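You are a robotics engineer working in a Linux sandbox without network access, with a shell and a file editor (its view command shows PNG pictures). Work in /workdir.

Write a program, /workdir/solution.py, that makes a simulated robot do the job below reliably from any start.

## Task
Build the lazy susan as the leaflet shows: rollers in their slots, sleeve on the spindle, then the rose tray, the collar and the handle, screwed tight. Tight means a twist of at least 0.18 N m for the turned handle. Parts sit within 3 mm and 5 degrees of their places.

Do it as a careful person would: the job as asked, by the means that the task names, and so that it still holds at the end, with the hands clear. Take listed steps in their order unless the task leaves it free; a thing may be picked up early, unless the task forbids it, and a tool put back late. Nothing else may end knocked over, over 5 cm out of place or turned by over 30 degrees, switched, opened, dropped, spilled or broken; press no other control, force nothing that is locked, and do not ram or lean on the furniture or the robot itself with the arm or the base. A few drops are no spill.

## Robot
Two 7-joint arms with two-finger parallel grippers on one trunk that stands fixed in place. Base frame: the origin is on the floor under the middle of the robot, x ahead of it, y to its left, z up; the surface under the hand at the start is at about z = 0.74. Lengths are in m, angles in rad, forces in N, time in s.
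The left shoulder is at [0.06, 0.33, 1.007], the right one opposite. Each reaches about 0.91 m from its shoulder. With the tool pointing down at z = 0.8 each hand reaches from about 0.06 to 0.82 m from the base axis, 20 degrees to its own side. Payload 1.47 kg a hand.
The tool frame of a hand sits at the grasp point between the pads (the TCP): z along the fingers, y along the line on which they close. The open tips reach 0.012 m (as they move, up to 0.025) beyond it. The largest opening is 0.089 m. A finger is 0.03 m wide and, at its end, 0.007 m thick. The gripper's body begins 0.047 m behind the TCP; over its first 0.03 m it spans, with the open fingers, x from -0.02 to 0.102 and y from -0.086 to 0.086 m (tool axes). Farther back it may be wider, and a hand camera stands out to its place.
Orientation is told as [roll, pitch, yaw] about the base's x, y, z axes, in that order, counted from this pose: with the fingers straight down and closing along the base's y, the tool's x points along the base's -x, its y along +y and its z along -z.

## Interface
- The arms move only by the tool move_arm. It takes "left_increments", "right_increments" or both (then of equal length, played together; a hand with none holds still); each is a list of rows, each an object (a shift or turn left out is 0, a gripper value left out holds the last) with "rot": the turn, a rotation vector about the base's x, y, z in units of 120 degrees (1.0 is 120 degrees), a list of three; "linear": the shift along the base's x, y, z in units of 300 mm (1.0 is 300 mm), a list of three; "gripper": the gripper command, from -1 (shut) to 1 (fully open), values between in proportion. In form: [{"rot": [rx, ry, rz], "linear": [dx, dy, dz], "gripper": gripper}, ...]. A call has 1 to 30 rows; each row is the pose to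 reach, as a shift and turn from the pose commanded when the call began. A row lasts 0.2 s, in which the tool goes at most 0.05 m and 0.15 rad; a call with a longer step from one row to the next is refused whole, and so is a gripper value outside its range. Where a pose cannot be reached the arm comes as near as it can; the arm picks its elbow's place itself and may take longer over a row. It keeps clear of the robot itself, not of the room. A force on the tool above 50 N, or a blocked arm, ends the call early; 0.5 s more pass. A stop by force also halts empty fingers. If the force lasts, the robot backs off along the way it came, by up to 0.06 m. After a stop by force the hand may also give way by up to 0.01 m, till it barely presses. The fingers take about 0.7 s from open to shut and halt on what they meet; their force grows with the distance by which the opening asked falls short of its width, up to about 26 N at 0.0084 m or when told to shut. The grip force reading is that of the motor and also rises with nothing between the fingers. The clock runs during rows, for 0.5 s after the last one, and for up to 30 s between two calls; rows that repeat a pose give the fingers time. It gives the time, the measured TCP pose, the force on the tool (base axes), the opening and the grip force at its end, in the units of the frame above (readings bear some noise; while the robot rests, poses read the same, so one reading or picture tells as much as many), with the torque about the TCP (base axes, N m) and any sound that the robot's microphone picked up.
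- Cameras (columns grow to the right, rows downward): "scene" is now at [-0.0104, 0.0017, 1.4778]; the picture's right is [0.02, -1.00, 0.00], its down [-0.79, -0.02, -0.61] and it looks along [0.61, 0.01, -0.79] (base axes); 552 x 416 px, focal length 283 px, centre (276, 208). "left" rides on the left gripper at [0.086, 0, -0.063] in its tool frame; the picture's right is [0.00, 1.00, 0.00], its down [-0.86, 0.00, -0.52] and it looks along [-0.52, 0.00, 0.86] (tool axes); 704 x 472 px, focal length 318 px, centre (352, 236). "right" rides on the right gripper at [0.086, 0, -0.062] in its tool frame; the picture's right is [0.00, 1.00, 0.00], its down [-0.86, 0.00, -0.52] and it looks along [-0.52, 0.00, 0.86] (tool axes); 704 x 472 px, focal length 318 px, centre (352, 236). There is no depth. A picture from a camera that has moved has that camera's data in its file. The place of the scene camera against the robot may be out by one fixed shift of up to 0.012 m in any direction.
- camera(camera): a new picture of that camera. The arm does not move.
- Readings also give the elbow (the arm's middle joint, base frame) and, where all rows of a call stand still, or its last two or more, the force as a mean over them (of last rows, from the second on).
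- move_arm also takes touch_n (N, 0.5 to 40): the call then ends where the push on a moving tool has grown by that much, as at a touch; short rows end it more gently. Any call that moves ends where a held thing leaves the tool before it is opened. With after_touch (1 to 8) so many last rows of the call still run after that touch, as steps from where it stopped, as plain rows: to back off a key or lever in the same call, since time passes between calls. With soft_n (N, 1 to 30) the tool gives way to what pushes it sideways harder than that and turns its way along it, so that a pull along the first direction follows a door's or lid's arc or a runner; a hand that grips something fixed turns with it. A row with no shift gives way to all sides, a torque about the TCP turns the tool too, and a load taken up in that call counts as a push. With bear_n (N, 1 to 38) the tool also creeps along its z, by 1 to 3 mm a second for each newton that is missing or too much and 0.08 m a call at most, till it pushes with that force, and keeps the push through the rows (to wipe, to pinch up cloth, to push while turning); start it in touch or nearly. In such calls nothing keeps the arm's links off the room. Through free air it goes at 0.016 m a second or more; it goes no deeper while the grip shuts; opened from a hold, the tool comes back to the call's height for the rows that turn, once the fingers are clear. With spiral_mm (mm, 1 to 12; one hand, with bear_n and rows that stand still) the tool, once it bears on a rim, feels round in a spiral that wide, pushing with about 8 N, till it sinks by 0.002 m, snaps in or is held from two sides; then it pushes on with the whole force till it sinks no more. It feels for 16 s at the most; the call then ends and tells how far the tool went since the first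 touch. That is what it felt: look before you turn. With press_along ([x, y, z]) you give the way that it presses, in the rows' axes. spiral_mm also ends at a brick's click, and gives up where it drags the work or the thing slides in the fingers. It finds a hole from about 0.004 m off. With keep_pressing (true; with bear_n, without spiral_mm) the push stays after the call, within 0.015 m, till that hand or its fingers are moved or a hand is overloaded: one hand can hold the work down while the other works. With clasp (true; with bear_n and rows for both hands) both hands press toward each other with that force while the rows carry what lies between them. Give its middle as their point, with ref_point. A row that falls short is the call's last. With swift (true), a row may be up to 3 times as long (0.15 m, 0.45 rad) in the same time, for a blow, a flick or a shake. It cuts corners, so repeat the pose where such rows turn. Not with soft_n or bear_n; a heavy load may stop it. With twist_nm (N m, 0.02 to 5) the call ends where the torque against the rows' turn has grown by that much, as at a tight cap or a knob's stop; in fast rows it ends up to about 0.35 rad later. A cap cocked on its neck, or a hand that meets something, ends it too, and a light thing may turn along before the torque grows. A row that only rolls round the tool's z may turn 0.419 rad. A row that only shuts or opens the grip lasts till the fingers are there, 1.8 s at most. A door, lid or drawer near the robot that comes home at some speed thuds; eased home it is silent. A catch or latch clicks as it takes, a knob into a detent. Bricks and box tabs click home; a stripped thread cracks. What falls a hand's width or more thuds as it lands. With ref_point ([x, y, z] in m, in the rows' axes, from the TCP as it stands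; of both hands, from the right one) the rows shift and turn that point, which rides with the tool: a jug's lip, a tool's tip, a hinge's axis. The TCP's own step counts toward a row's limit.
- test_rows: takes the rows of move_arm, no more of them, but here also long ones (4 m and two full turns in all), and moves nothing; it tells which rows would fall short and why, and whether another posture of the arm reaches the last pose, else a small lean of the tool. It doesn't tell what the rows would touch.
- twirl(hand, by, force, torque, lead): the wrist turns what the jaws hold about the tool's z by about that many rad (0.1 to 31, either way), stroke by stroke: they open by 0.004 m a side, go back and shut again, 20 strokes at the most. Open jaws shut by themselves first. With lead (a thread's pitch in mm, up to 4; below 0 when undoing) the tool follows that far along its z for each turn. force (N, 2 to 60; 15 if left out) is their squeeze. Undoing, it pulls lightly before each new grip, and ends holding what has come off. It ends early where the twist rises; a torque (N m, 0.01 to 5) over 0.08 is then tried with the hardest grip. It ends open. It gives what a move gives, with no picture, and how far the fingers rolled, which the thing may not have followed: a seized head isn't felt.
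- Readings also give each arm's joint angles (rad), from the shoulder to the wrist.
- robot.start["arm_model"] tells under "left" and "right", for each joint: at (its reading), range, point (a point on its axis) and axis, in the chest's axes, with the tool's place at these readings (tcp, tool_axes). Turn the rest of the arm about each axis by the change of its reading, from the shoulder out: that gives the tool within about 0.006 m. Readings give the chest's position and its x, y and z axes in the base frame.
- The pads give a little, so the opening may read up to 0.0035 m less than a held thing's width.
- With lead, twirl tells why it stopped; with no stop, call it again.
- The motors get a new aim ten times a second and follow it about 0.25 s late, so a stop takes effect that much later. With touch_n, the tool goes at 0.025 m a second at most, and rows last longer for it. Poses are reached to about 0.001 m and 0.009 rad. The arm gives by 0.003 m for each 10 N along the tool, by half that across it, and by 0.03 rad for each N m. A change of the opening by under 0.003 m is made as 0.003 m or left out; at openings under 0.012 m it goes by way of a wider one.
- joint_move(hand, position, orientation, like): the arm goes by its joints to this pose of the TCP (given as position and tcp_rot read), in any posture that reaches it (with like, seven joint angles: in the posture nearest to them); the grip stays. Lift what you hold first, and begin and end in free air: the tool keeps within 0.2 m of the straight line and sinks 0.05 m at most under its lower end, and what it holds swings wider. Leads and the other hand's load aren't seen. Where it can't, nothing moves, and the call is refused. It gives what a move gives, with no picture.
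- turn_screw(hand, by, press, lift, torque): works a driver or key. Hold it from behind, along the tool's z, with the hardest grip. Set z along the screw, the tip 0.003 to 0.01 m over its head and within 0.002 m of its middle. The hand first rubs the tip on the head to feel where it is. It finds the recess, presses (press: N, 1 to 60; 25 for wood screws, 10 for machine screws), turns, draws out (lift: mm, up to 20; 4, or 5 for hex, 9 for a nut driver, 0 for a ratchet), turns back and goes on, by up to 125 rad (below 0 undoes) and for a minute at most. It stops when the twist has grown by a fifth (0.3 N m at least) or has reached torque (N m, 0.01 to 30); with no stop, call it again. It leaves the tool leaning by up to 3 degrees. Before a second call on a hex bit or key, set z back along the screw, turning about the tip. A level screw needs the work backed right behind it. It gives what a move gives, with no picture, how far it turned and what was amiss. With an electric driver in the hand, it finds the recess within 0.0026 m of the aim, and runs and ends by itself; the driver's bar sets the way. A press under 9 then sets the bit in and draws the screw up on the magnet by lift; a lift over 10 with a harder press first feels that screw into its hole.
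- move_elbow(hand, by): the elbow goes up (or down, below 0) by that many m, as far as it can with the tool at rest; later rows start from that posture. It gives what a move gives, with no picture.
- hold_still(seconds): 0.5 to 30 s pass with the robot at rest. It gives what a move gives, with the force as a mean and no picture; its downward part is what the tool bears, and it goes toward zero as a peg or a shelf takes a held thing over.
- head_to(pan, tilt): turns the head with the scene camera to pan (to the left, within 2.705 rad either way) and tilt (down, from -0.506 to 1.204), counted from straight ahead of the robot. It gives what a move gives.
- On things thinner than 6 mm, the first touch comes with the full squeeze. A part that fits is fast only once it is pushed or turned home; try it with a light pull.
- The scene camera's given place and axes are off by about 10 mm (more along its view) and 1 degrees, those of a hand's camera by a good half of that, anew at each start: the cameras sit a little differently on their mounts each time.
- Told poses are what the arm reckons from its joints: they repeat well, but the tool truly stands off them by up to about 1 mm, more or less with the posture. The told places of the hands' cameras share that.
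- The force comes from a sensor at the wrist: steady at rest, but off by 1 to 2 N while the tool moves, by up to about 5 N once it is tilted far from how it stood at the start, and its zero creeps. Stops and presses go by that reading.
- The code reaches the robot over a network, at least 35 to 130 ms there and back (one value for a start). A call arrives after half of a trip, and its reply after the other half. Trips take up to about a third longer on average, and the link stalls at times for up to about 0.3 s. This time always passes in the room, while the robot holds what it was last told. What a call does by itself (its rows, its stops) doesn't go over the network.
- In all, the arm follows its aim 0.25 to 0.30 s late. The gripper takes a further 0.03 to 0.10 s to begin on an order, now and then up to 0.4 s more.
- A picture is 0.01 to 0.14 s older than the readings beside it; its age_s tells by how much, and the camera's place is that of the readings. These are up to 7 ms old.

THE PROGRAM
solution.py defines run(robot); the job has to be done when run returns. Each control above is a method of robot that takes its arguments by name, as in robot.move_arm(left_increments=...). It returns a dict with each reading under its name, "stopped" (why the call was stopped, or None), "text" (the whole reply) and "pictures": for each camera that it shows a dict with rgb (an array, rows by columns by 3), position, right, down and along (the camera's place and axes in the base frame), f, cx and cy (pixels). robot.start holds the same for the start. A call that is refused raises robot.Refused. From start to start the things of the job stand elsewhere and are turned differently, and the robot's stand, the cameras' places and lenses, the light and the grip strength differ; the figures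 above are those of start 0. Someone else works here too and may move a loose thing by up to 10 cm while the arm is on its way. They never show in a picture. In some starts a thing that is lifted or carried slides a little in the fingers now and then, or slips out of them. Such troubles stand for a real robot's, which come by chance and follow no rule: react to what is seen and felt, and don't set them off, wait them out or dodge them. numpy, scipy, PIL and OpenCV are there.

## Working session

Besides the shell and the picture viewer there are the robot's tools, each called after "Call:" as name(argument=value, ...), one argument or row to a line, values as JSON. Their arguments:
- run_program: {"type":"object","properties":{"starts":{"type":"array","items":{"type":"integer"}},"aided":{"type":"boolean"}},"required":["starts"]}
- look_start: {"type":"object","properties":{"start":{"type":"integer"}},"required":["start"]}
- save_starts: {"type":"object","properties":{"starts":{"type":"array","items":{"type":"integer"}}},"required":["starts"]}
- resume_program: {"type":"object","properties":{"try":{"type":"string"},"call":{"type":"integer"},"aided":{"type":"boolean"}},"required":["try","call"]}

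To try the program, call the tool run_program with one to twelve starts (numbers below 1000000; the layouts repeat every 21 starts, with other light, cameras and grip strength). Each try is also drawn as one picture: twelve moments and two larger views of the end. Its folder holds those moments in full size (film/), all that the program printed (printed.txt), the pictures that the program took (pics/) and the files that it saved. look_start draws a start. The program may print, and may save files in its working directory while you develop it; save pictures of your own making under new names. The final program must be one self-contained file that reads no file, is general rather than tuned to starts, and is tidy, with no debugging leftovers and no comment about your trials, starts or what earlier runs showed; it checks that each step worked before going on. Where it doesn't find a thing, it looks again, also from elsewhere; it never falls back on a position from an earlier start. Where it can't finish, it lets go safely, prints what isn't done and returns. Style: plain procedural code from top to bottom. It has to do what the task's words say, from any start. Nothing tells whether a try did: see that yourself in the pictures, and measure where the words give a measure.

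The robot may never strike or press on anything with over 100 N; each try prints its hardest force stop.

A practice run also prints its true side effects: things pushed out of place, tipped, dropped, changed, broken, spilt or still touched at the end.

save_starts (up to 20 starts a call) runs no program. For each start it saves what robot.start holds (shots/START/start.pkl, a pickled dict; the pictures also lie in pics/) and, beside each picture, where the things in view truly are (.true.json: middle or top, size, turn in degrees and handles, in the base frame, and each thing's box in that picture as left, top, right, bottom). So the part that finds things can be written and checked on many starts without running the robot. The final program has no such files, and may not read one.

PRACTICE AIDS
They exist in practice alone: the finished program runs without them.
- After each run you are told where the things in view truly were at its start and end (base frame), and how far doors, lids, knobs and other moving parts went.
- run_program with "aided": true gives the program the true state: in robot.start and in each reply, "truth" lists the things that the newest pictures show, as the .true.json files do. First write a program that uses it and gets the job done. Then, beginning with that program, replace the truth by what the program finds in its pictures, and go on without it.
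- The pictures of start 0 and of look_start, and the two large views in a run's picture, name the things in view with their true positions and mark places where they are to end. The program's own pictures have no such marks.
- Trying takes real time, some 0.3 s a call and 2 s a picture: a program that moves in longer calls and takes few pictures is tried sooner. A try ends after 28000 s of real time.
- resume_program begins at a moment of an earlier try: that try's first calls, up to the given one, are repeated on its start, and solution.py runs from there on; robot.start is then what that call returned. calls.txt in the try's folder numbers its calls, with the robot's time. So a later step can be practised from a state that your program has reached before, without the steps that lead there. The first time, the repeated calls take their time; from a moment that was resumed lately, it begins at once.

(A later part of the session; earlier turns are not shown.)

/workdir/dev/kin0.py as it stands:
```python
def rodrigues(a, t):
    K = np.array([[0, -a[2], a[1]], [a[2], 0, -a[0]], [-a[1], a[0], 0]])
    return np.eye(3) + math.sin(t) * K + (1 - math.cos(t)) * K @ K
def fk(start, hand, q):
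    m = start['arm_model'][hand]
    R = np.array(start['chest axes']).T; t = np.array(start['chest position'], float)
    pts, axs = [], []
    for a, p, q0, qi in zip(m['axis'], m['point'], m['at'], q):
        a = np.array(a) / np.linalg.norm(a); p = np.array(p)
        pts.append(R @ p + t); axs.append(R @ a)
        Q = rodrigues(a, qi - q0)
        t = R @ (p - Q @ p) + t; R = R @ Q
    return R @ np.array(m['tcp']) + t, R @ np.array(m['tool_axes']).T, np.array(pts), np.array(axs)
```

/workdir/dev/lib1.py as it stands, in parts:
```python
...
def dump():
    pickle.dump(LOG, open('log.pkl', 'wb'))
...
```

View /workdir/v/a.png

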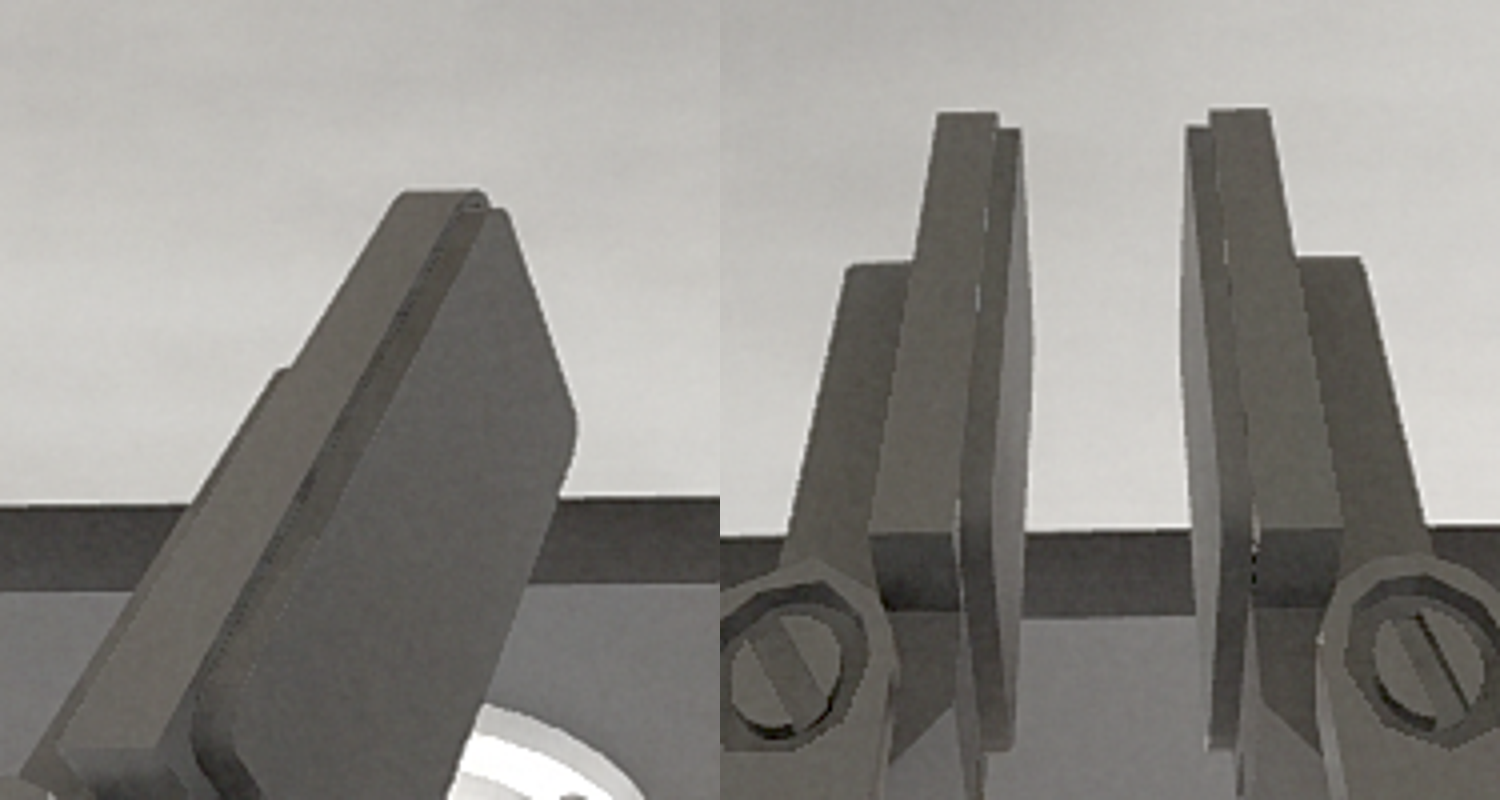

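```bash
cd /workdir; python3 -c "
exec(open('dev/lib1.py').read()); exec(open('dev/kin0.py').read())
for n in [1,6,19]:
    L=pickle.load(open(f'runs/005_start{n}/log.pkl','rb')); s=pickle.load(open(f'shots/{n}/start.pkl','rb'))
    for h in ['left','right']:
        A=[]
        for p in L:
            if p['cam']!=h: continue
            t,R=p['pose']; C=np.c_[p['right'],p['down'],p['along']]
            M=np.array([[0,-0.8557,-0.5174],[1,0,0],[0,-0.5174,0.8557]])
            Rc=C@M.T
            pf,Rf,_,_=fk(s,h,p['q'])
            A.append(np.r_[R.T@(p['position']-t)*1000,Rot.from_matrix(R.T@Rc).as_rotvec()*1000,Rc.T@(p['position']-t)*1000,(pf-t)*1000,Rot.from_matrix(Rf.T@Rc).as_rotvec()*1000])
        A=np.array(A); print(n,h,'mean',A.mean(0).round(1),'\n     std',A.std(0).round(2))
        if n==1 and h=='right': print(A.round(1))
"
```

```text
1 left mean [ 86.2   0.7 -63.    0.3   0.3  -0.9  86.2   0.8 -62.9  -0.3   0.4  -0.1   0.3   0.9  -1.4] 
     std [0.48 0.57 0.12 0.43 0.55 0.46 0.46 0.56 0.14 0.24 0.37 0.31 0.96 0.66 0.61]
1 right mean [ 86.5   0.4 -63.2   0.5   0.9  -0.5  86.6   0.4 -63.1  -0.1   0.3  -0.3   0.9   0.7  -0.3] 
     std [0.31 0.29 0.18 0.78 0.62 0.68 0.32 0.26 0.19 0.28 0.29 0.16 0.56 0.51 0.87]
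[[ 86.9   0.4 -63.4   0.4   1.4  -0.2  87.    0.4 -63.2  -0.5   0.2  -0.5   1.4   1.4   0.1]
 [ 86.6   0.4 -63.3   0.4   1.1  -0.2  86.6   0.4 -63.2   0.1   0.7  -0.2   0.2   0.3  -0.1]
 [ 86.6   0.4 -63.2   0.3   1.1  -0.2  86.6   0.4 -63.1  -0.4   0.4  -0.4   0.8   1.   -0.1]
 [ 86.6   0.4 -63.3   0.3   1.1  -0.2  86.6   0.4 -63.2  -0.4   0.4  -0.3   0.8   1.   -0.1]
 [ 86.6   0.4 -63.3   0.3   1.   -0.2  86.6   0.4 -63.2   0.2  -0.2  -0.2   0.8   0.9  -2.1]
 [ 86.6   0.6 -63.    0.9   0.7  -1.6  86.6   0.7 -62.9  -0.4   0.2  -0.3   1.1   1.2  -0.4]
 [ 86.6   0.3 -63.   -0.6   0.    0.2  86.6   0.3 -63.    0.1   0.2  -0.1   1.1   0.1  -0.6]
 [ 86.9  -0.6 -63.3   0.4  -0.7  -2.   86.9  -0.4 -63.4  -0.4   0.8  -0.5   0.8   0.   -0.2]
 [ 86.    0.5 -63.6  -0.3   0.3  -0.6  86.    0.5 -63.6  -0.3  -0.   -0.6   0.1   1.6  -0.4]
 [ 86.4   0.6 -63.2   2.8   2.1  -1.1  86.6   0.5 -63.    0.6  -0.3  -0.2   2.2  -0.2  -1.4]
 [ 85.5  -0.1 -63.1  -0.4   0.4  -1.2  85.5   0.  -63.    0.2   0.3  -0.2  -0.2   0.8   0.4]
 [ 86.5   0.6 -63.3   0.8   0.5  -0.9  86.5   0.6 -63.3  -0.1  -0.1  -0.1   1.8   0.6  -0.2]
 [ 86.4   0.5 -63.5   1.2   1.8  -0.5  86.5   0.5 -63.3  -0.4   0.4  -0.4   0.8   1.3  -0.2]
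 [ 86.6   0.7 -63.    0.3   1.3  -0.1  86.7   0.7 -62.9  -0.3   0.7  -0.4   0.9   0.2   0.9]
 [ 86.5   0.5 -63.   -0.2   0.7   0.1  86.5   0.6 -62.9  -0.2   0.7  -0.1   0.6  -0.    0.3]
 [ 86.6   0.4 -62.9   0.4   1.1   0.5  86.6   0.4 -62.8  -0.1   0.5  -0.2   0.6   0.5  -0.3]
 [ 86.8   0.6 -63.2   1.6   1.   -1.3  86.8   0.6 -63.1   0.    0.2   0.    0.7   0.6  -2.1]
 [ 86.8   0.3 -63.    1.3   0.9  -1.2  86.8   0.3 -63.    0.2   0.5  -0.2   1.4   0.8  -1.4]
 [ 86.7   0.8 -63.2  -0.1   0.4   0.4  86.8   0.8 -63.2  -0.2   0.3  -0.4   1.2   1.3   1.4]]
6 left mean [ 87.2   0.1 -62.5   0.   -1.1   0.9  87.2   0.  -62.6   0.1   0.2   0.2  -0.1  -0.7   2.4] 
     std [0.77 0.62 0.29 1.02 1.14 0.48 0.74 0.59 0.25 0.34 0.35 0.45 1.49 1.52 1.3 ]
6 right mean [ 86.9  -0.2 -63.1  -0.   -0.6   1.1  86.9  -0.3 -63.1  -0.4   0.2   0.1  -0.5  -0.9   1.8] 
     std [0.41 0.4  0.23 0.62 0.83 0.5  0.37 0.37 0.2  0.31 0.51 0.48 0.74 1.   0.94]
19 left mean [ 86.5  -0.7 -62.8   0.    0.3  -0.7  86.5  -0.6 -62.8   0.1  -0.1   0.1  -0.2  -0.3  -0.4] 
     std [0.51 0.49 0.2  0.53 0.54 0.66 0.52 0.49 0.19 0.24 0.5  0.29 0.79 0.67 0.52]
19 right mean [ 86.1  -0.5 -63.3  -0.7   0.8  -0.7  86.2  -0.4 -63.2   0.    0.   -0.1  -0.6   0.9  -1.2] 
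     std [0.29 0.3  0.27 0.95 0.82 0.62 0.27 0.3  0.22 0.33 0.52 0.53 0.88 0.87 0.83]
```

```bash
cd /workdir; cat > dev/vis0.py <<'EOF'
exec(open('/workdir/dev/lib1.py').read())
import cv2
from scipy.optimize import least_squares
from scipy.ndimage import map_coordinates, gaussian_filter1d
from PIL import Image
MN = np.array([[0, -0.8557, -0.5174], [1, 0, 0], [0, -0.5174, 0.8557]]); MN = Rot.from_matrix(MN).as_matrix()
PN = np.array([0.0863, 0, -0.0629])
def tool_of(p, mode='cam'):
    C = Rot.from_matrix(np.c_[p['right'], p['down'], p['along']]).as_matrix()
    R = C @ MN.T
    if mode == 'cam': return p['position'] - R @ PN, R
    if mode == 'mix': return p['pose'][0], R
    return p['pose']
def cam_of(tp, m):
    t, R = tp
    return t + R @ (PN + m[:3]), R @ MN @ Rot.from_rotvec(m[3:6]).as_matrix()
CX, CY, F = 351.5, 235.5, 318.5
def proj(cam, X):
    c = (X - cam[0]) @ cam[1]
    return c[..., :2] / c[..., 2:] * F + [CX, CY]
def back(cam, uv, z):
    d = np.concatenate([(np.asarray(uv, float) - [CX, CY]) / F, np.ones(np.shape(uv)[:-1] + (1,))], -1) @ cam[1].T
    return cam[0] + d * ((z - cam[0][2]) / d[..., 2])[..., None]
def edges(img, uv, nrm, rng, sign=0):
    s = np.arange(-rng - 2, rng + 2.01, 0.25)
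    P = uv[:, None] + nrm[:, None] * s[None, :, None]
    tg = np.c_[-nrm[:, 1], nrm[:, 0]]
    if img.ndim == 2: img = img[..., None]
    V = np.stack([sum(map_coordinates(img[..., c], [(P + k * tg[:, None])[..., 1], (P + k * tg[:, None])[..., 0]], order=1, mode='nearest') for k in (-1, 0, 1)) / 3 for c in range(img.shape[2])], -1)
    G = gaussian_filter1d(V, 3, axis=1, order=1) * 4
    g = np.linalg.norm(G, axis=2) if sign == 0 else sign * G.sum(2)
    i = np.argmax(g[:, 8:-8], 1) + 8; k = np.arange(len(uv))
    a, b, c = g[k, i - 1], g[k, i], g[k, i + 1]
    d = s[i] + 0.25 * np.clip(0.5 * (a - c) / np.minimum(a - 2 * b + c, -1e-9), -1, 1)
    ok = (b >= a) & (b >= c) & (uv[:, 0] > 4) & (uv[:, 0] < 699) & (uv[:, 1] > 4) & (uv[:, 1] < 467)
    return d, b * ok
def normals(cam, X, Nn):
    # X points, Nn outward 3D normals within the plane; returns uv and the 2D normal
    uv = proj(cam, X)
    T = np.cross([0, 0, 1], Nn)
    t = proj(cam, X + 1e-4 * T) - uv; t /= np.linalg.norm(t, axis=1)[:, None]
    n = np.c_[t[:, 1], -t[:, 0]]
    n *= np.sign(np.sum(n * (proj(cam, X + 1e-4 * Nn) - uv), 1))[:, None]
    return uv, n
def truth(L, name):
    return [t for p in L for t in p['truth'] or [] if name in t['name']][0]
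def finger_mask(p):
    g = cv2.GaussianBlur(p['rgb'].max(2), (0, 0), 1.5) < 62
    g[:270] = 0
    n, lab = cv2.connectedComponents(g.astype(np.uint8))
    return cv2.dilate(np.isin(lab, [l for l in np.unique(lab[-1]) if l]).astype(np.uint8), np.ones((13, 13)))
EOF
cat > dev/ba.py <<'EOF'
exec(open('/workdir/dev/vis0.py').read())
import sys
def base_model(b, sh):
    R, rs, pl, pw, gl, gw = sh
    P, N, K = [], [], []
    a = np.linspace(0, 2 * np.pi, 90, endpoint=False)
    P.append(np.c_[R * np.cos(a), R * np.sin(a)]); N.append(np.c_[np.cos(a), np.sin(a)]); K += [0] * 90
    for k in range(3):
        an = b[3] + k * 2 * np.pi / 3; Q = np.array([[np.cos(an), np.sin(an)], [-np.sin(an), np.cos(an)]])
        p, n = [], []
        for s in (1, -1):
            for u in (-.6, -.2, .2, .6): p.append([u * pw, s * pl]); n.append([0, -s])
            for u in (-.85, -.65, -.45, .45, .65, .85): p.append([s * pw, u * pl]); n.append([-s, 0])
            p.append([s * gl, 0]); n.append([-s, 0])
            for t in (1, -1):
                for u in (.35, .65): p.append([s * (pw + u * (gl - pw)), t * gw]); n.append([0, -t])
        P.append((np.array(p) + [rs, 0]) @ Q); N.append(np.array(n) @ Q); K += [1] * len(p)
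    P = np.vstack(P); N = np.vstack(N)
    return np.c_[P + b[:2], np.full(len(P), b[2])], np.c_[N, np.zeros(len(N))], np.array(K)
res = {}
for n in [1, 4, 6, 8, 13, 14, 16, 19]:
    L = pickle.load(open(f'runs/005_start{n}/log.pkl', 'rb')); t = truth(L, 'base')
    for h in ['left', 'right']:
      for mode in sys.argv[1:]:
        V = [p for p in L if p['cam'] == h and p['tag'] == 'base']
        TP = [tool_of(p, mode) for p in V]; FM = [finger_mask(p) for p in V]
        b0 = np.r_[t['centre'][:2], 0.770, np.radians(t['yaw'] + 90)]
        x = np.r_[np.zeros(6), b0, 0.065, 0.016, 0.008, 0.016, 0.003]
        def mod(x): return base_model(x[6:10], np.r_[0.095, x[10:]])
        for it, rng in enumerate((22, 14, 8, 4, 3, 2, 2)):
            X, Nn, K = mod(x); M = []
            for p, tp, fm in zip(V, TP, FM):
                uv, nr = normals(cam_of(tp, x), X, Nn)
                f = p['rgb'].astype(np.float32)
                img = f[..., 1] if it > 2 else np.maximum(f[..., 1] - 0.5 * (f[..., 0] + f[..., 2]) - 0.3 * np.maximum(f[..., 0] - f[..., 1], 0), 0)
                d, g = edges(img, uv, nr, rng, -1) if it <= 2 else edges(f, uv, nr, rng)
                ui = np.clip(uv.round().astype(int), 0, [703, 471])
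                ok = (g > 1) & (fm[ui[:, 1], ui[:, 0]] == 0) & ((K == 0) | (it > 1))
                M.append((uv + nr * d[:, None], nr, ok))
            xs = x.copy()
            def r(x):
                X = mod(x)[0]
                return np.concatenate([np.sum((proj(cam_of(tp, x), X) - m[0]) * m[1], 1)[m[2]] for tp, m in zip(TP, M)] + [(x - xs) * (100 if it < 3 else 3), (x[10:] - xs[10:]) * (1e4 if it < 3 else 0)])
            o = least_squares(r, x, loss='soft_l1', f_scale=max(rng / 6, 0.3), x_scale=1e-3); x = o.x
        print(n, h, mode, 'mount', (x[:6] * 1000).round(1), 'base', ((x[6:10] - b0) * 1000).round(1), 'shape', (x[10:] * 1000).round(1), 'med %.2f' % np.median(abs(o.fun)))
        res[n, h, mode] = x
pickle.dump(res, open('dev/ba.pkl', 'wb'))
EOF
python3 dev/ba.py cam mix
```

```text
1 left cam mount [-4.  -0.9  5.5  4.6 -6.2  1. ] base [ 0.1 -0.4 -1.2 -2.7] shape [62.1 16.2  7.8 16.2  3.1] med 0.10
1 left mix mount [-4.2 -1.3  5.1  4.7 -4.  -4.3] base [-0.1  0.5 -0.8  3.1] shape [62.1 16.2  7.8 16.3  3.1] med 0.12
1 right cam mount [  3.6   1.2  -7.1  -8.4  -7.3 -11.9] base [-1.   0.2 -1.2  5.4] shape [62.1 16.3  7.9 16.4  3.2] med 0.18
1 right mix mount [  3.2   1.4  -7.8  -7.   -7.9 -12. ] base [-1.6  0.4 -1.   5.2] shape [62.2 16.3  7.9 16.4  3.2] med 0.19
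4 left cam mount [-6.3  0.8 -2.  12.9 -2.4 -7.3] base [-0.9 -2.  -0.6  2.4] shape [62.1 16.1  7.7 16.2  3. ] med 0.14
4 left mix mount [-6.2  1.1 -2.  12.6 -3.5 -6.6] base [ 0.1 -0.6 -0.3  1.4] shape [62.1 16.1  7.7 16.2  3. ] med 0.13
4 right cam mount [ 4.6  6.8 -8.7  5.8  1.9  3.9] base [-0.4 -1.8 -0.3  5.9] shape [62.1 16.2  7.8 16.3  3.1] med 0.13
4 right mix mount [ 4.7  5.7 -8.8  5.6  6.5 -5.6] base [-0.8 -0.6 -0.7 16. ] shape [62.1 16.2  7.8 16.3  3.1] med 0.15
6 left cam mount [ 0.1  1.   3.2  3.3  0.3 15.3] base [  1.5  -0.3  -0.8 -11.4] shape [62.1 16.3  7.9 16.4  3.1] med 0.12
6 left mix mount [ 0.2  0.4  3.7  3.   1.3 12.3] base [ 0.3  0.1 -1.  -8.3] shape [62.1 16.3  7.9 16.4  3.1] med 0.10
6 right cam mount [-1.5  1.7  4.5 -1.6 -4.9  1.3] base [  0.7   1.4   0.1 -10.3] shape [62.1 16.3  7.9 16.4  3.2] med 0.12
6 right mix mount [-1.6  1.   4.4 -2.1 -2.1 -7.9] base [-0.2  1.  -0.3 -0.9] shape [62.1 16.3  7.9 16.4  3.2] med 0.11
8 left cam mount [-0.3 -2.3  2.8 -1.  -0.4  3.4] base [ 0.8  1.7 -1.4 -2.6] shape [62.1 16.1  7.7 16.2  3. ] med 0.14
8 left mix mount [-0.5 -2.4  4.  -1.6 -0.   3.1] base [ 0.2  0.3 -2.4 -2.2] shape [62.1 16.1  7.7 16.2  3. ] med 0.14
8 right cam mount [ 2.2  7.  -1.9  7.5 11.2 -0.3] base [-0.8  1.7  1.2 11.1] shape [62.1 16.2  7.8 16.3  3.1] med 0.12
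8 right mix mount [ 2.3  7.1 -1.2  5.6 10.9 -0.4] base [-0.4  0.8  0.4 11.2] shape [62.1 16.2  7.8 16.3  3.1] med 0.11
13 left cam mount [-0.1  0.3  0.2 11.7 -3.   8. ] base [  1.1   1.3  -1.2 -14.7] shape [62.1 16.2  7.8 16.3  3.1] med 0.11
13 left mix mount [ 0.1 -0.6  0.1 10.1  0.2  0.9] base [ 0.2  0.2 -0.7 -7. ] shape [62.1 16.2  7.8 16.3  3.1] med 0.11
13 right cam mount [ 2.8  1.5 -8.8 13.3 -5.2 14.2] base [  0.6   0.5  -0.4 -14.4] shape [62.1 16.2  7.8 16.2  3. ] med 0.13
13 right mix mount [ 3.   1.2 -9.  12.2 -3.7 12.4] base [  0.5  -0.3  -0.5 -12.4] shape [62.1 16.2  7.8 16.2  3. ] med 0.11
14 left cam mount [ 1.   1.6 -2.2  5.7  3.5 -0. ] base [-0.8  1.  -0.4  7.4] shape [62.1 16.2  7.8 16.3  3.1] med 0.15
14 left mix mount [ 0.7  1.6 -2.3  6.2  3.9  0.3] base [-0.2 -0.2 -0.3  7.1] shape [62.1 16.2  7.8 16.3  3.1] med 0.12
14 right cam mount [ -6.1   3.   -6.5   1.6  -3.5 -16.9] base [-1.3 -0.6 -0.7  7.7] shape [62.1 16.2  7.8 16.3  3.1] med 0.10
14 right mix mount [ -4.8   3.1  -5.8   0.6  -3.8 -13.7] base [-0.3 -1.  -1.   4.6] shape [62.1 16.2  7.8 16.3  3.1] med 0.14
16 left cam mount [  8.3  -1.  -14.9   8.7  -2.4 -10.1] base [-0.8 -1.  -0.7  2.3] shape [62.1 16.1  7.8 16.2  3.1] med 0.10
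16 left mix mount [  6.7  -1.2 -13.2   8.9  -1.3 -12.3] base [-0.3 -0.2  0.   4.9] shape [62.1 16.1  7.8 16.2  3.1] med 0.09
16 right cam mount [-1.4 -3.4  6.8 -0.   0.8 14.4] base [ 0.4 -1.5 -0.3 -4.8] shape [62.1 16.1  7.7 16.2  3. ] med 0.13
16 right mix mount [-1.6 -4.1  6.6  0.4  3.   9.6] base [ 0.2 -0.5 -0.5  0.2] shape [62.1 16.1  7.7 16.2  3. ] med 0.13
19 left cam mount [  2.4  -3.7 -13.2   6.6  -2.8   6.7] base [ 0.4  0.2 -0.4  0.4] shape [62.1 16.1  7.7 16.2  3. ] med 0.14
19 left mix mount [  2.1  -3.6 -13.8   7.5  -3.5   9.4] base [-0.  -0.7  0.  -2.4] shape [62.1 16.1  7.7 16.2  3. ] med 0.11
19 right cam mount [-1.1 -6.3 -5.2  6.9  9.7 -3. ] base [-0.7  0.6 -0.5  6.7] shape [62.1 16.3  7.9 16.4  3.2] med 0.11
19 right mix mount [-1.2 -5.5 -5.5  6.9  6.7  1.5] base [-0.3 -0.  -0.4  1.7] shape [62.1 16.3  7.9 16.4  3.2] med 0.11
```

```bash
cd /workdir; cat > dev/fing.py <<'EOF'
exec(open('/workdir/dev/vis0.py').read())
BA = pickle.load(open('dev/ba.pkl', 'rb'))
names = 'a1 t1 a2 d a3 a4 t2 e yo z0 z1 z2 z3'.split()
g0 = np.array([15, 7, 15, 1, 14, 7, 12, 22, 0, 12, 20, 24, 25]) / 1000
def fmodel(g, w, k):
    a1, t1, a2, d, a3, a4, t2, e, yo = g[:9]; z = g[9 + k]; h = w / 2 + yo
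    # start, end, outward, n
    segs = [((a1, h + t1, z - .004), (a1, h + t1, z - .016), (0, 1, 0), 8), ((a2, h + .0035, z), (a2, h + .0055, z), (0, 0, 1), 3),
            ((.010, h, z - d), (-.010, h, z - d), (0, -1, 0), 8), ((-a3, h, z - .006), (-a3, h, z - .030), (0, -1, 0), 10)]
    if k >= 2: segs += [((a4, h + t2, z - e - .003), (a4, h + t2, z - e - .015), (0, 1, 0), 8), ((a4, h + t2 - .001, z - e), (a4, h + t2 - .003, z - e), (0, 0, 1), 3)]
    X, T, N, K = [], [], [], []
    for s in (1, -1):
        for j, (p, q, o, n) in enumerate(segs):
            p, q, o = (np.array(v) * [1, s, 1] for v in (p, q, o))
            X.append(p + (q - p) * np.linspace(0, 1, n)[:, None]); T.append(np.tile((q - p) / np.linalg.norm(q - p), (n, 1))); N.append(np.tile(o, (n, 1))); K += [j] * n
    return np.vstack(X), np.vstack(T), np.vstack(N), np.array(K)
ID = (np.zeros(3), np.eye(3))
def nrm2(cam, X, T, N):
    uv = proj(cam, X); t = proj(cam, X + 1e-4 * T) - uv; t /= np.linalg.norm(t, axis=1)[:, None]
    n = np.c_[t[:, 1], -t[:, 0]]
    return uv, n * np.sign(np.sum(n * (proj(cam, X + 1e-4 * N) - uv), 1))[:, None]
D = []
for n in [1, 4, 6, 8, 13, 14, 16, 19]:
    L = pickle.load(open(f'runs/005_start{n}/log.pkl', 'rb'))
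    for h in ['left', 'right']:
        V = [p for p in L if p['cam'] == h and p['tag'] == 'fingers'][:4]
        D.append((n, h, [(p['rgb'].astype(np.float32).mean(2), p['opening']) for p in V], BA[n, h, 'mix'][:6]))
def meas(g, m, V, rng, ks=range(4)):
    out = []
    for k in ks:
        img, w = V[k]
        X, T, N, K = fmodel(g, w, k); uv, nr = nrm2(cam_of(ID, m), X, T, N)
        d, s = edges(img, uv, nr, rng, 1)
        out.append((k, w, uv + nr * d[:, None], nr, s > 12, K))
    return out
def resid(g, m, M):
    return np.concatenate([np.sum((proj(cam_of(ID, m), fmodel(g, w, k)[0]) - t) * nr, 1)[ok] for k, w, t, nr, ok, K in M])
g = g0.copy(); ms = np.array([d[3] for d in D])
sig = np.array([.6, .6, .8, 2, 2, 5]) * 1e-3
for it, rng in enumerate((10, 7, 4, 3, 2, 2)):
    Ms = [meas(g, m, d[2], rng) for m, d in zip(ms, D)]
    for gn in range(3):
        H = np.zeros((13 + 6 * len(D),) * 2); b = np.zeros(len(H)); allr = []
        for i, (M, d) in enumerate(zip(Ms, D)):
            x = np.r_[g, ms[i]]; r = resid(g, ms[i], M); allr.append(r)
            J = np.array([(resid((x + e)[:13], (x + e)[13:], M) - r) / 1e-6 for e in np.eye(19) * 1e-6]).T
            w = 1 / (1 + (r / max(.3, rng / 4)) ** 2) / 0.5 ** 2 * (0.02 if it < 2 else 1); ix = np.r_[0:13, 13 + 6 * i:19 + 6 * i]
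            H[np.ix_(ix, ix)] += J.T @ (J * w[:, None]); b[ix] -= J.T @ (w * r)
            H[ix[13:], ix[13:]] += 1 / sig ** 2; b[ix[13:]] -= (ms[i] - d[3]) / sig ** 2
        H[range(13), range(13)] += 1 / 0.003 ** 2; b[:13] -= (g - g0) / 0.003 ** 2
        dx = np.linalg.solve(H, b); g = g + dx[:13]; ms = ms + dx[13:].reshape(-1, 6)
    print(rng, dict(zip(names, (g * 1000).round(2).tolist())), np.median(abs(np.concatenate(allr))))
E = []
for m, d in zip(ms, D):
    M = meas(g, m, d[2], 2, (0, 2))
    o = least_squares(lambda x: resid(g, x, M), m, loss='cauchy', f_scale=0.3, x_scale=1e-3)
    print(d[0], d[1], 'all-BA', ((m - d[3]) * 1000).round(1), 'two-all', ((o.x - m) * 1000).round(1), len(o.fun)); E.append(m - d[3])
print(np.mean(E, 0) * 1000, np.std(E, 0) * 1000)
for k in range(4):
    R = {}
    for m, d in zip(ms, D):
        kk, w, t, nr, ok, K = meas(g, m, d[2], 2, (k,))[0]
        r = np.sum((proj(cam_of(ID, m), fmodel(g, w, k)[0]) - t) * nr, 1); side = np.arange(len(K)) >= len(K) // 2
        for j in set(K):
            for s in (0, 1): R.setdefault((int(j), s), []).extend(r[ok & (K == j) & (side == s)])
    print(k, {j: (round(float(np.median(v)), 2), round(float(np.std(v)), 2)) for j, v in R.items() if len(v)})
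pickle.dump({(d[0], d[1]): m for d, m in zip(D, ms)}, open('dev/mounts.pkl', 'wb'))
EOF
python3 dev/fing.py
```

```text
10 {'a1': 16.14, 't1': 6.76, 'a2': 14.32, 'd': 0.62, 'a3': 14.64, 'a4': 8.6, 't2': 13.62, 'e': 22.14, 'yo': 0.15, 'z0': 11.46, 'z1': 20.49, 'z2': 23.91, 'z3': 24.65} 0.1582150801566793
7 {'a1': 16.14, 't1': 6.77, 'a2': 14.06, 'd': 0.95, 'a3': 14.63, 'a4': 8.74, 't2': 13.59, 'e': 20.08, 'yo': 0.14, 'z0': 11.75, 'z1': 20.8, 'z2': 24.23, 'z3': 24.97} 0.16053870320994879
4 {'a1': 16.19, 't1': 6.79, 'a2': 14.77, 'd': 0.25, 'a3': 14.52, 'a4': 8.76, 't2': 13.6, 'e': 23.37, 'yo': 0.12, 'z0': 11.07, 'z1': 20.07, 'z2': 23.45, 'z3': 24.19} 0.1305013186024988
3 {'a1': 16.18, 't1': 6.79, 'a2': 14.78, 'd': 0.24, 'a3': 14.54, 'a4': 8.77, 't2': 13.61, 'e': 21.6, 'yo': 0.12, 'z0': 11.05, 'z1': 20.04, 'z2': 23.42, 'z3': 24.15} 0.13044864820308372
2 {'a1': 16.18, 't1': 6.79, 'a2': 14.79, 'd': 0.23, 'a3': 14.53, 'a4': 8.79, 't2': 13.6, 'e': 22.27, 'yo': 0.11, 'z0': 11.03, 'z1': 20.02, 'z2': 23.4, 'z3': 24.13} 0.12832807184965858
2 {'a1': 16.18, 't1': 6.79, 'a2': 14.78, 'd': 0.23, 'a3': 14.53, 'a4': 8.78, 't2': 13.6, 'e': 21.95, 'yo': 0.11, 'z0': 11.04, 'z1': 20.03, 'z2': 23.41, 'z3': 24.14} 0.12980031334746184
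1 left all-BA [ 0.   0.4 -0.2  0.7 -0.9  3.2] two-all [ 0.1  0.1  0.2 -2.6 -0.6  0.2] 107
1 right all-BA [ 0.1  0.2  0.6  1.  -0.1  5.5] two-all [ 0.4  0.2  0.6 -6.6 -1.4  0.6] 113
4 left all-BA [-0.1 -0.4  0.   0.3  1.4 -0.7] two-all [ 0.1 -0.1  0.2 -2.1  0.5 -0.1] 114
4 right all-BA [-0.1  0.4  0.4  0.5 -1.  10.5] two-all [ 0.2  0.1  0.4 -3.5 -0.8  0.3] 113
6 left all-BA [-0.1 -0.  -0.5  0.   0.6 -1.3] two-all [ 0.2 -0.   0.4 -4.1  0.4 -0.1] 109
6 right all-BA [-0.2  0.2  0.1  0.2 -1.2  4.6] two-all [ 0.2  0.1  0.4 -4.7 -0.5  0.3] 111
8 left all-BA [ 0.2  0.  -1.2 -0.   0.  -2.7] two-all [ 0.   0.   0.1 -1.5 -0.1 -0.1] 96
8 right all-BA [-0.2  0.4  0.2  0.  -0.5  7.9] two-all [ 0.3  0.1  0.5 -5.4 -1.2  0.4] 98
13 left all-BA [-0.3 -0.   0.   0.6  0.1 -0. ] two-all [ 0.1 -0.   0.2 -2.   0.2 -0. ] 118
13 right all-BA [-0.  -0.5  0.1  0.3  1.5 -5.1] two-all [ 0.2 -0.1  0.3 -3.4  0.9 -0.4] 122
14 left all-BA [ 0.   0.1 -0.1  0.3  0.   1.4] two-all [ 0.3  0.   0.5 -4.8 -0.1 -0. ] 114
14 right all-BA [ 0.1  0.3 -0.1  0.  -0.5 -0.4] two-all [ 0.5  0.1  0.7 -8.1 -0.9  0.4] 114
16 left all-BA [-0.1  0.2  0.6  0.8 -1.   3. ] two-all [ 0.1  0.1  0.3 -2.1 -0.8  0.4] 113
16 right all-BA [ 0.2  0.1  0.1  0.7 -0.4 -2. ] two-all [-0.  -0.1  0.1 -0.7  0.7 -0.4] 92
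19 left all-BA [ 0.4 -0.1  0.2  0.4  0.6 -2.1] two-all [ 0.4 -0.   0.6 -6.4  0.2  0.1] 118
19 right all-BA [-0.1 -0.2  0.   0.6 -0.5  1.3] two-all [ 0.1  0.1  0.3 -2.7 -0.4  0.2] 113
[-0.0052  0.0584  0.0106  0.3974 -0.1187  1.4321] [0.1727 0.2673 0.4092 0.292  0.7921 4.0131]
0 {(0, 0): (-0.07, 0.1), (0, 1): (-0.05, 0.12), (1, 0): (-0.07, 0.11), (1, 1): (-0.0, 0.14), (2, 0): (0.07, 0.11), (2, 1): (0.01, 0.11), (3, 0): (0.06, 0.18), (3, 1): (0.13, 0.2)}
1 {(0, 0): (0.24, 0.09), (0, 1): (0.24, 0.12), (1, 0): (0.18, 0.12), (1, 1): (0.14, 0.11), (2, 0): (-0.1, 0.1), (2, 1): (-0.11, 0.1), (3, 0): (-0.16, 0.14), (3, 1): (-0.16, 0.16)}
2 {(0, 0): (-0.22, 0.12), (0, 1): (-0.25, 0.14), (1, 0): (-0.13, 0.13), (1, 1): (-0.1, 0.14), (2, 0): (0.14, 0.14), (2, 1): (0.14, 0.11), (3, 0): (0.16, 0.14), (3, 1): (0.18, 0.14), (4, 0): (-0.02, 0.17), (4, 1): (-0.0, 0.18)}
3 {(0, 0): (0.08, 0.14), (0, 1): (0.03, 0.17), (1, 0): (0.02, 0.09), (1, 1): (0.01, 0.11), (2, 0): (-0.06, 0.18), (2, 1): (-0.06, 0.24), (3, 0): (-0.11, 0.36), (3, 1): (-0.09, 0.22), (4, 0): (0.04, 0.25), (4, 1): (0.04, 0.24)}
```

```bash
cd /workdir; cat >> dev/vis0.py <<'EOF'
def load(n):
    L = pickle.load(open(f'/workdir/runs/005_start{n}/log.pkl', 'rb')); M = pickle.load(open('/workdir/dev/mounts.pkl', 'rb'))
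    for p in L: p['C'] = cam_of(tool_of(p, 'mix'), M[n, p['cam']])
    return L
def ortho(p, c, half, px, ex=(0, -1, 0), ey=(1, 0, 0), grid=0.01):
    s = np.linspace(-half, half, px)
    X = np.array(c) + s[None, :, None] * np.array(ex) - s[:, None, None] * np.array(ey)
    uv = proj(p['C'], X).astype(np.float32)
    im = cv2.remap(p['rgb'], uv[..., 0], uv[..., 1], cv2.INTER_CUBIC)
    if grid:
        for a in np.arange(-10, 11) * grid:
            for b in np.arange(-10, 11) * grid:
                cv2.circle(im, (int(round((a / half + 1) / 2 * (px - 1))), int(round((b / half + 1) / 2 * (px - 1)))), 2 if a == b == 0 else 1, (0, 255, 255), -1)
    return im
def sheet(ims, cols, out):
    ims = list(ims) + [np.zeros_like(ims[0])] * (-len(ims) % cols)
    Image.fromarray(np.vstack([np.hstack(ims[i:i + cols]) for i in range(0, len(ims), cols)])).save(out)
EOF
python3 -c "
exec(open('dev/vis0.py').read())
L=load(16); g=lambda t:[p for p in L if p['tag']==t]
c=lambda n:np.array(truth(L,n)['centre'])
t=truth(L,'handle'); print(t)
ims=[ortho(g('handle')[0],c('handle'),0.04,480),ortho(g('handle')[1],c('handle'),0.04,480),ortho(g('collar')[0],c('collar')+[0,0,.004],0.025,480,grid=.005),ortho(g('sleeve')[1],c('sleeve')+[0,0,.0255],0.025,480,grid=.005),
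ortho(g('roller')[0],c('roller'),0.025,480,grid=.005),ortho(g('tray')[1],c('tray')+[0,0,.019],0.03,480,grid=.005),ortho(g('base')[1],c('base')*[1,1,0]+[0,0,.841],0.02,480,grid=.005)]
p=g('roller')[1]; ims.append(ortho(p,c('roller')+[0.065,0,0.003],0.11,480))
sheet(ims,4,'v/a.png')
"
```

```text
{'name': 'turned handle', 'centre': [0.555, -0.263, 0.764], 'size': [0.04, 0.04, 0.062], 'yaw': 14.0, 'tilt': 84, 'foot_top_z': [0.741, 0.788]}
```

View /workdir/v/a.png

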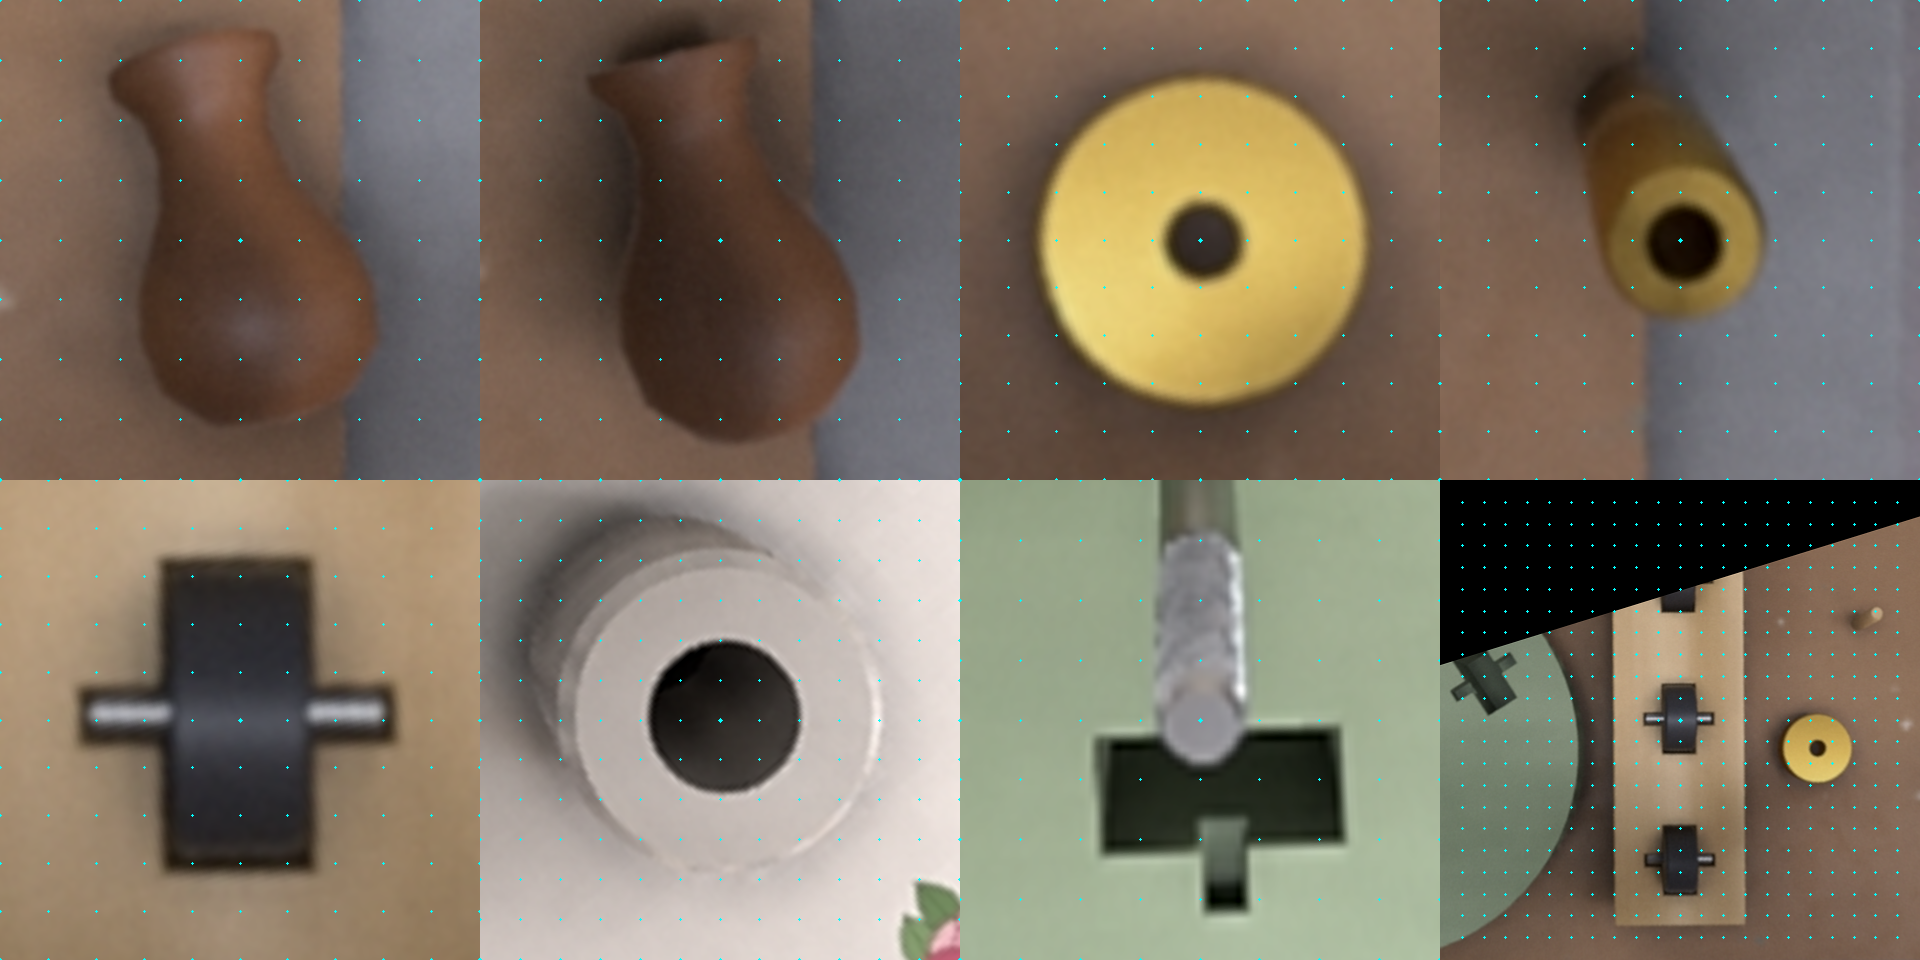

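```bash
cd /workdir; cat > dev/col.py <<'EOF'
exec(open('dev/vis0.py').read())
def lab(rgb):
    f = np.log(cv2.GaussianBlur(rgb.astype(np.float32), (0, 0), 0.8) + 2)
    return np.dstack([f[..., 1], f[..., 0] - f[..., 1], f[..., 1] - f[..., 2]])
def samp(p, X):
    uv = proj(p['C'], np.array(X).reshape(-1, 3)).round().astype(int)
    ok = (uv[:, 0] > 0) & (uv[:, 0] < 703) & (uv[:, 1] > 0) & (uv[:, 1] < 471)
    uv = uv[ok]; uv = uv[p['fm'][uv[:, 1], uv[:, 0]] == 0]
    return p['lab'][uv[:, 1], uv[:, 0]]
rng = np.random.default_rng(0)
def disc(c, r0, r1, n=200):
    a = rng.uniform(0, 6.28, n); r = rng.uniform(r0, r1, n)
    return np.array(c) + np.c_[r * np.cos(a), r * np.sin(a), 0 * a]
ALL = {}
for n in [1, 4, 6, 8, 13, 14, 16, 19]:
    L = load(n); c = lambda k: np.array(truth(L, k)['centre'])
    for h in ['left', 'right']:
        D = {}
        for p in L:
            if p['cam'] != h or p['tag'] == 'fingers': continue
            p['lab'] = lab(p['rgb']); p['fm'] = finger_mask(p)
            b = c('board'); B = c('base')
            S_ = dict(table=disc([b[0] - 0.22, b[1] - 0.1, .74], 0, .05), board=np.vstack([disc([b[0] - 0.12, b[1] + y, .746], 0, .02, 60) for y in (-.3, -.1, .1)]),
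                     base=disc([B[0], B[1], .77], .08, .09), rack=np.vstack([disc(c('roller') + [k * .065 + .032, 0, .003], 0, .012, 60) for k in (0, 1)]),
                     roller=disc(c('roller') + [0, 0, .01], 0, .004), handle=disc(c('handle'), 0, .008) if truth(L, 'handle')['tilt'] else disc(c('handle') + [0, 0, .014], 0, .015), collar=disc(c('collar') + [0, 0, .004], .007, .014),
                     sleeve=c('sleeve') + np.c_[np.zeros((50, 2)), np.linspace(0, .015, 50)] + rng.normal(0, .002, (50, 3)), tray=disc(c('tray') * [1, 1, 0] + [0, 0, .756], .092, .105))
            for k, X in S_.items(): D.setdefault(k, []).append(samp(p, X))
        D = {k: np.vstack(v) for k, v in D.items()}
        w = np.median(D['table'], 0)
        print(n, h[0], 'wb', w.round(2), ' '.join(f"{k[:4]} {np.median(v - w, 0).round(2)}".replace('[ ', '[') for k, v in D.items() if len(v) > 30 and k in ('board', 'handle', 'rack', 'collar')))
        for k, v in D.items(): ALL.setdefault(k, []).append(v - w)
for k, v in ALL.items():
    v = np.vstack(v); print(k, *[np.percentile(v[:, i], [3, 20, 50, 80, 97]).round(2) for i in range(3)])
EOF
python3 dev/col.py
```

```text
1 l wb [ 4.91 -0.01 -0.  ] boar [-0.15  0.23  0.27] rack [0.4  0.13 0.26] coll [0.45 0.12 0.59]
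1 r wb [4.73 0.04 0.01] boar [-0.18  0.24  0.27] rack [0.37 0.14 0.27] hand [-0.6   0.34  0.28] coll [0.35 0.18 0.75]
4 l wb [ 4.89  0.02 -0.01] boar [-0.19  0.23  0.26] rack [0.36 0.13 0.26] coll [0.48 0.07 0.42]
4 r wb [4.87 0.07 0.02] boar [-0.22  0.24  0.27] rack [0.31 0.14 0.28] hand [-0.62  0.35  0.3 ] coll [0.03 0.21 0.76]
6 l wb [5.14 0.02 0.03] boar [-0.22  0.22  0.27] rack [0.32 0.07 0.24] coll [0.2  0.18 0.7 ]
6 r wb [5.02 0.03 0.04] boar [-0.2   0.23  0.27] rack [0.28 0.13 0.26] hand [-0.67  0.36  0.31] coll [0.25 0.17 0.69]
8 l wb [5.01 0.03 0.01] boar [-0.14  0.22  0.26] rack [0.39 0.11 0.26] coll [0.49 0.   0.47]
8 r wb [4.81 0.06 0.06] boar [-0.21  0.23  0.27] rack [0.38 0.13 0.26] hand [-0.88  0.36  0.32] coll [0.53 0.11 0.65]
13 l wb [ 4.94 -0.    0.02] boar [-0.16  0.24  0.27] rack [0.36 0.14 0.25] hand [-0.58  0.35  0.28] coll [0.47 0.13 0.56]
13 r wb [4.99 0.03 0.03] boar [-0.26  0.24  0.28] rack [0.25 0.14 0.27] hand [-0.67  0.34  0.3 ] coll [0.23 0.19 0.73]
14 l wb [5.04 0.03 0.03] boar [-0.08  0.22  0.27] rack [0.39 0.09 0.25] hand [-0.63  0.41  0.39] coll [0.33 0.13 0.43]
14 r wb [4.91 0.03 0.01] boar [-0.28  0.23  0.27] rack [0.24 0.13 0.27] hand [-0.6   0.38  0.36] coll [0.24 0.17 0.72]
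16 l wb [ 5.09 -0.02 -0.05] boar [-0.07  0.22  0.25] rack [0.34 0.12 0.25] hand [-1.02  0.36  0.29] coll [0.45 0.02 0.5 ]
16 r wb [ 4.83 -0.02 -0.08] boar [-0.17  0.24  0.26] rack [0.31 0.16 0.28] hand [-0.92  0.38  0.33] coll [0.18 0.21 0.75]
19 l wb [5.11 0.04 0.01] boar [-0.14  0.22  0.26] rack [0.38 0.02 0.25] hand [-0.52  0.32  0.24] coll [0.44 -0.04  0.26]
19 r wb [4.83 0.08 0.01] boar [-0.21  0.24  0.28] rack [0.32 0.14 0.28] hand [-0.66  0.36  0.31] coll [0.22 0.19 0.76]
table [-0.15 -0.05  0.    0.05  0.12] [-0.01 -0.    0.    0.    0.01] [-0.01 -0.    0.    0.    0.01]
board [-0.49 -0.3  -0.2  -0.08  0.09] [-0.07  0.22  0.23  0.25  0.26] [0.22 0.25 0.27 0.28 0.3 ]
base [-0.23 -0.06  0.06  0.14  0.21] [-0.09 -0.08 -0.08 -0.07 -0.06] [0.21 0.23 0.24 0.25 0.26]
rack [0.09 0.23 0.32 0.4  0.48] [0.02 0.11 0.14 0.16 0.18] [0.22 0.25 0.27 0.3  0.36]
roller [-1.19 -0.86 -0.63 -0.42 -0.23] [-0.01  0.01  0.02  0.03  0.1 ] [-0.03 -0.02 -0.01  0.01  0.08]
handle [-1.13 -0.95 -0.69 -0.46 -0.23] [0.23 0.31 0.36 0.39 0.42] [0.15 0.24 0.31 0.37 0.43]
collar [-0.46 -0.09  0.3   0.5   0.64] [-0.04  0.02  0.18  0.22  0.25] [0.14 0.46 0.72 0.78 0.84]
sleeve [-3.83 -0.83 -0.66 -0.53 -0.1 ] [0.12 0.26 0.37 0.45 0.66] [0.05 0.81 1.11 1.26 1.43]
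tray [0.18 0.3  0.38 0.45 0.53] [-0.02  0.03  0.04  0.05  0.06] [0.04 0.06 0.07 0.07 0.08]
```

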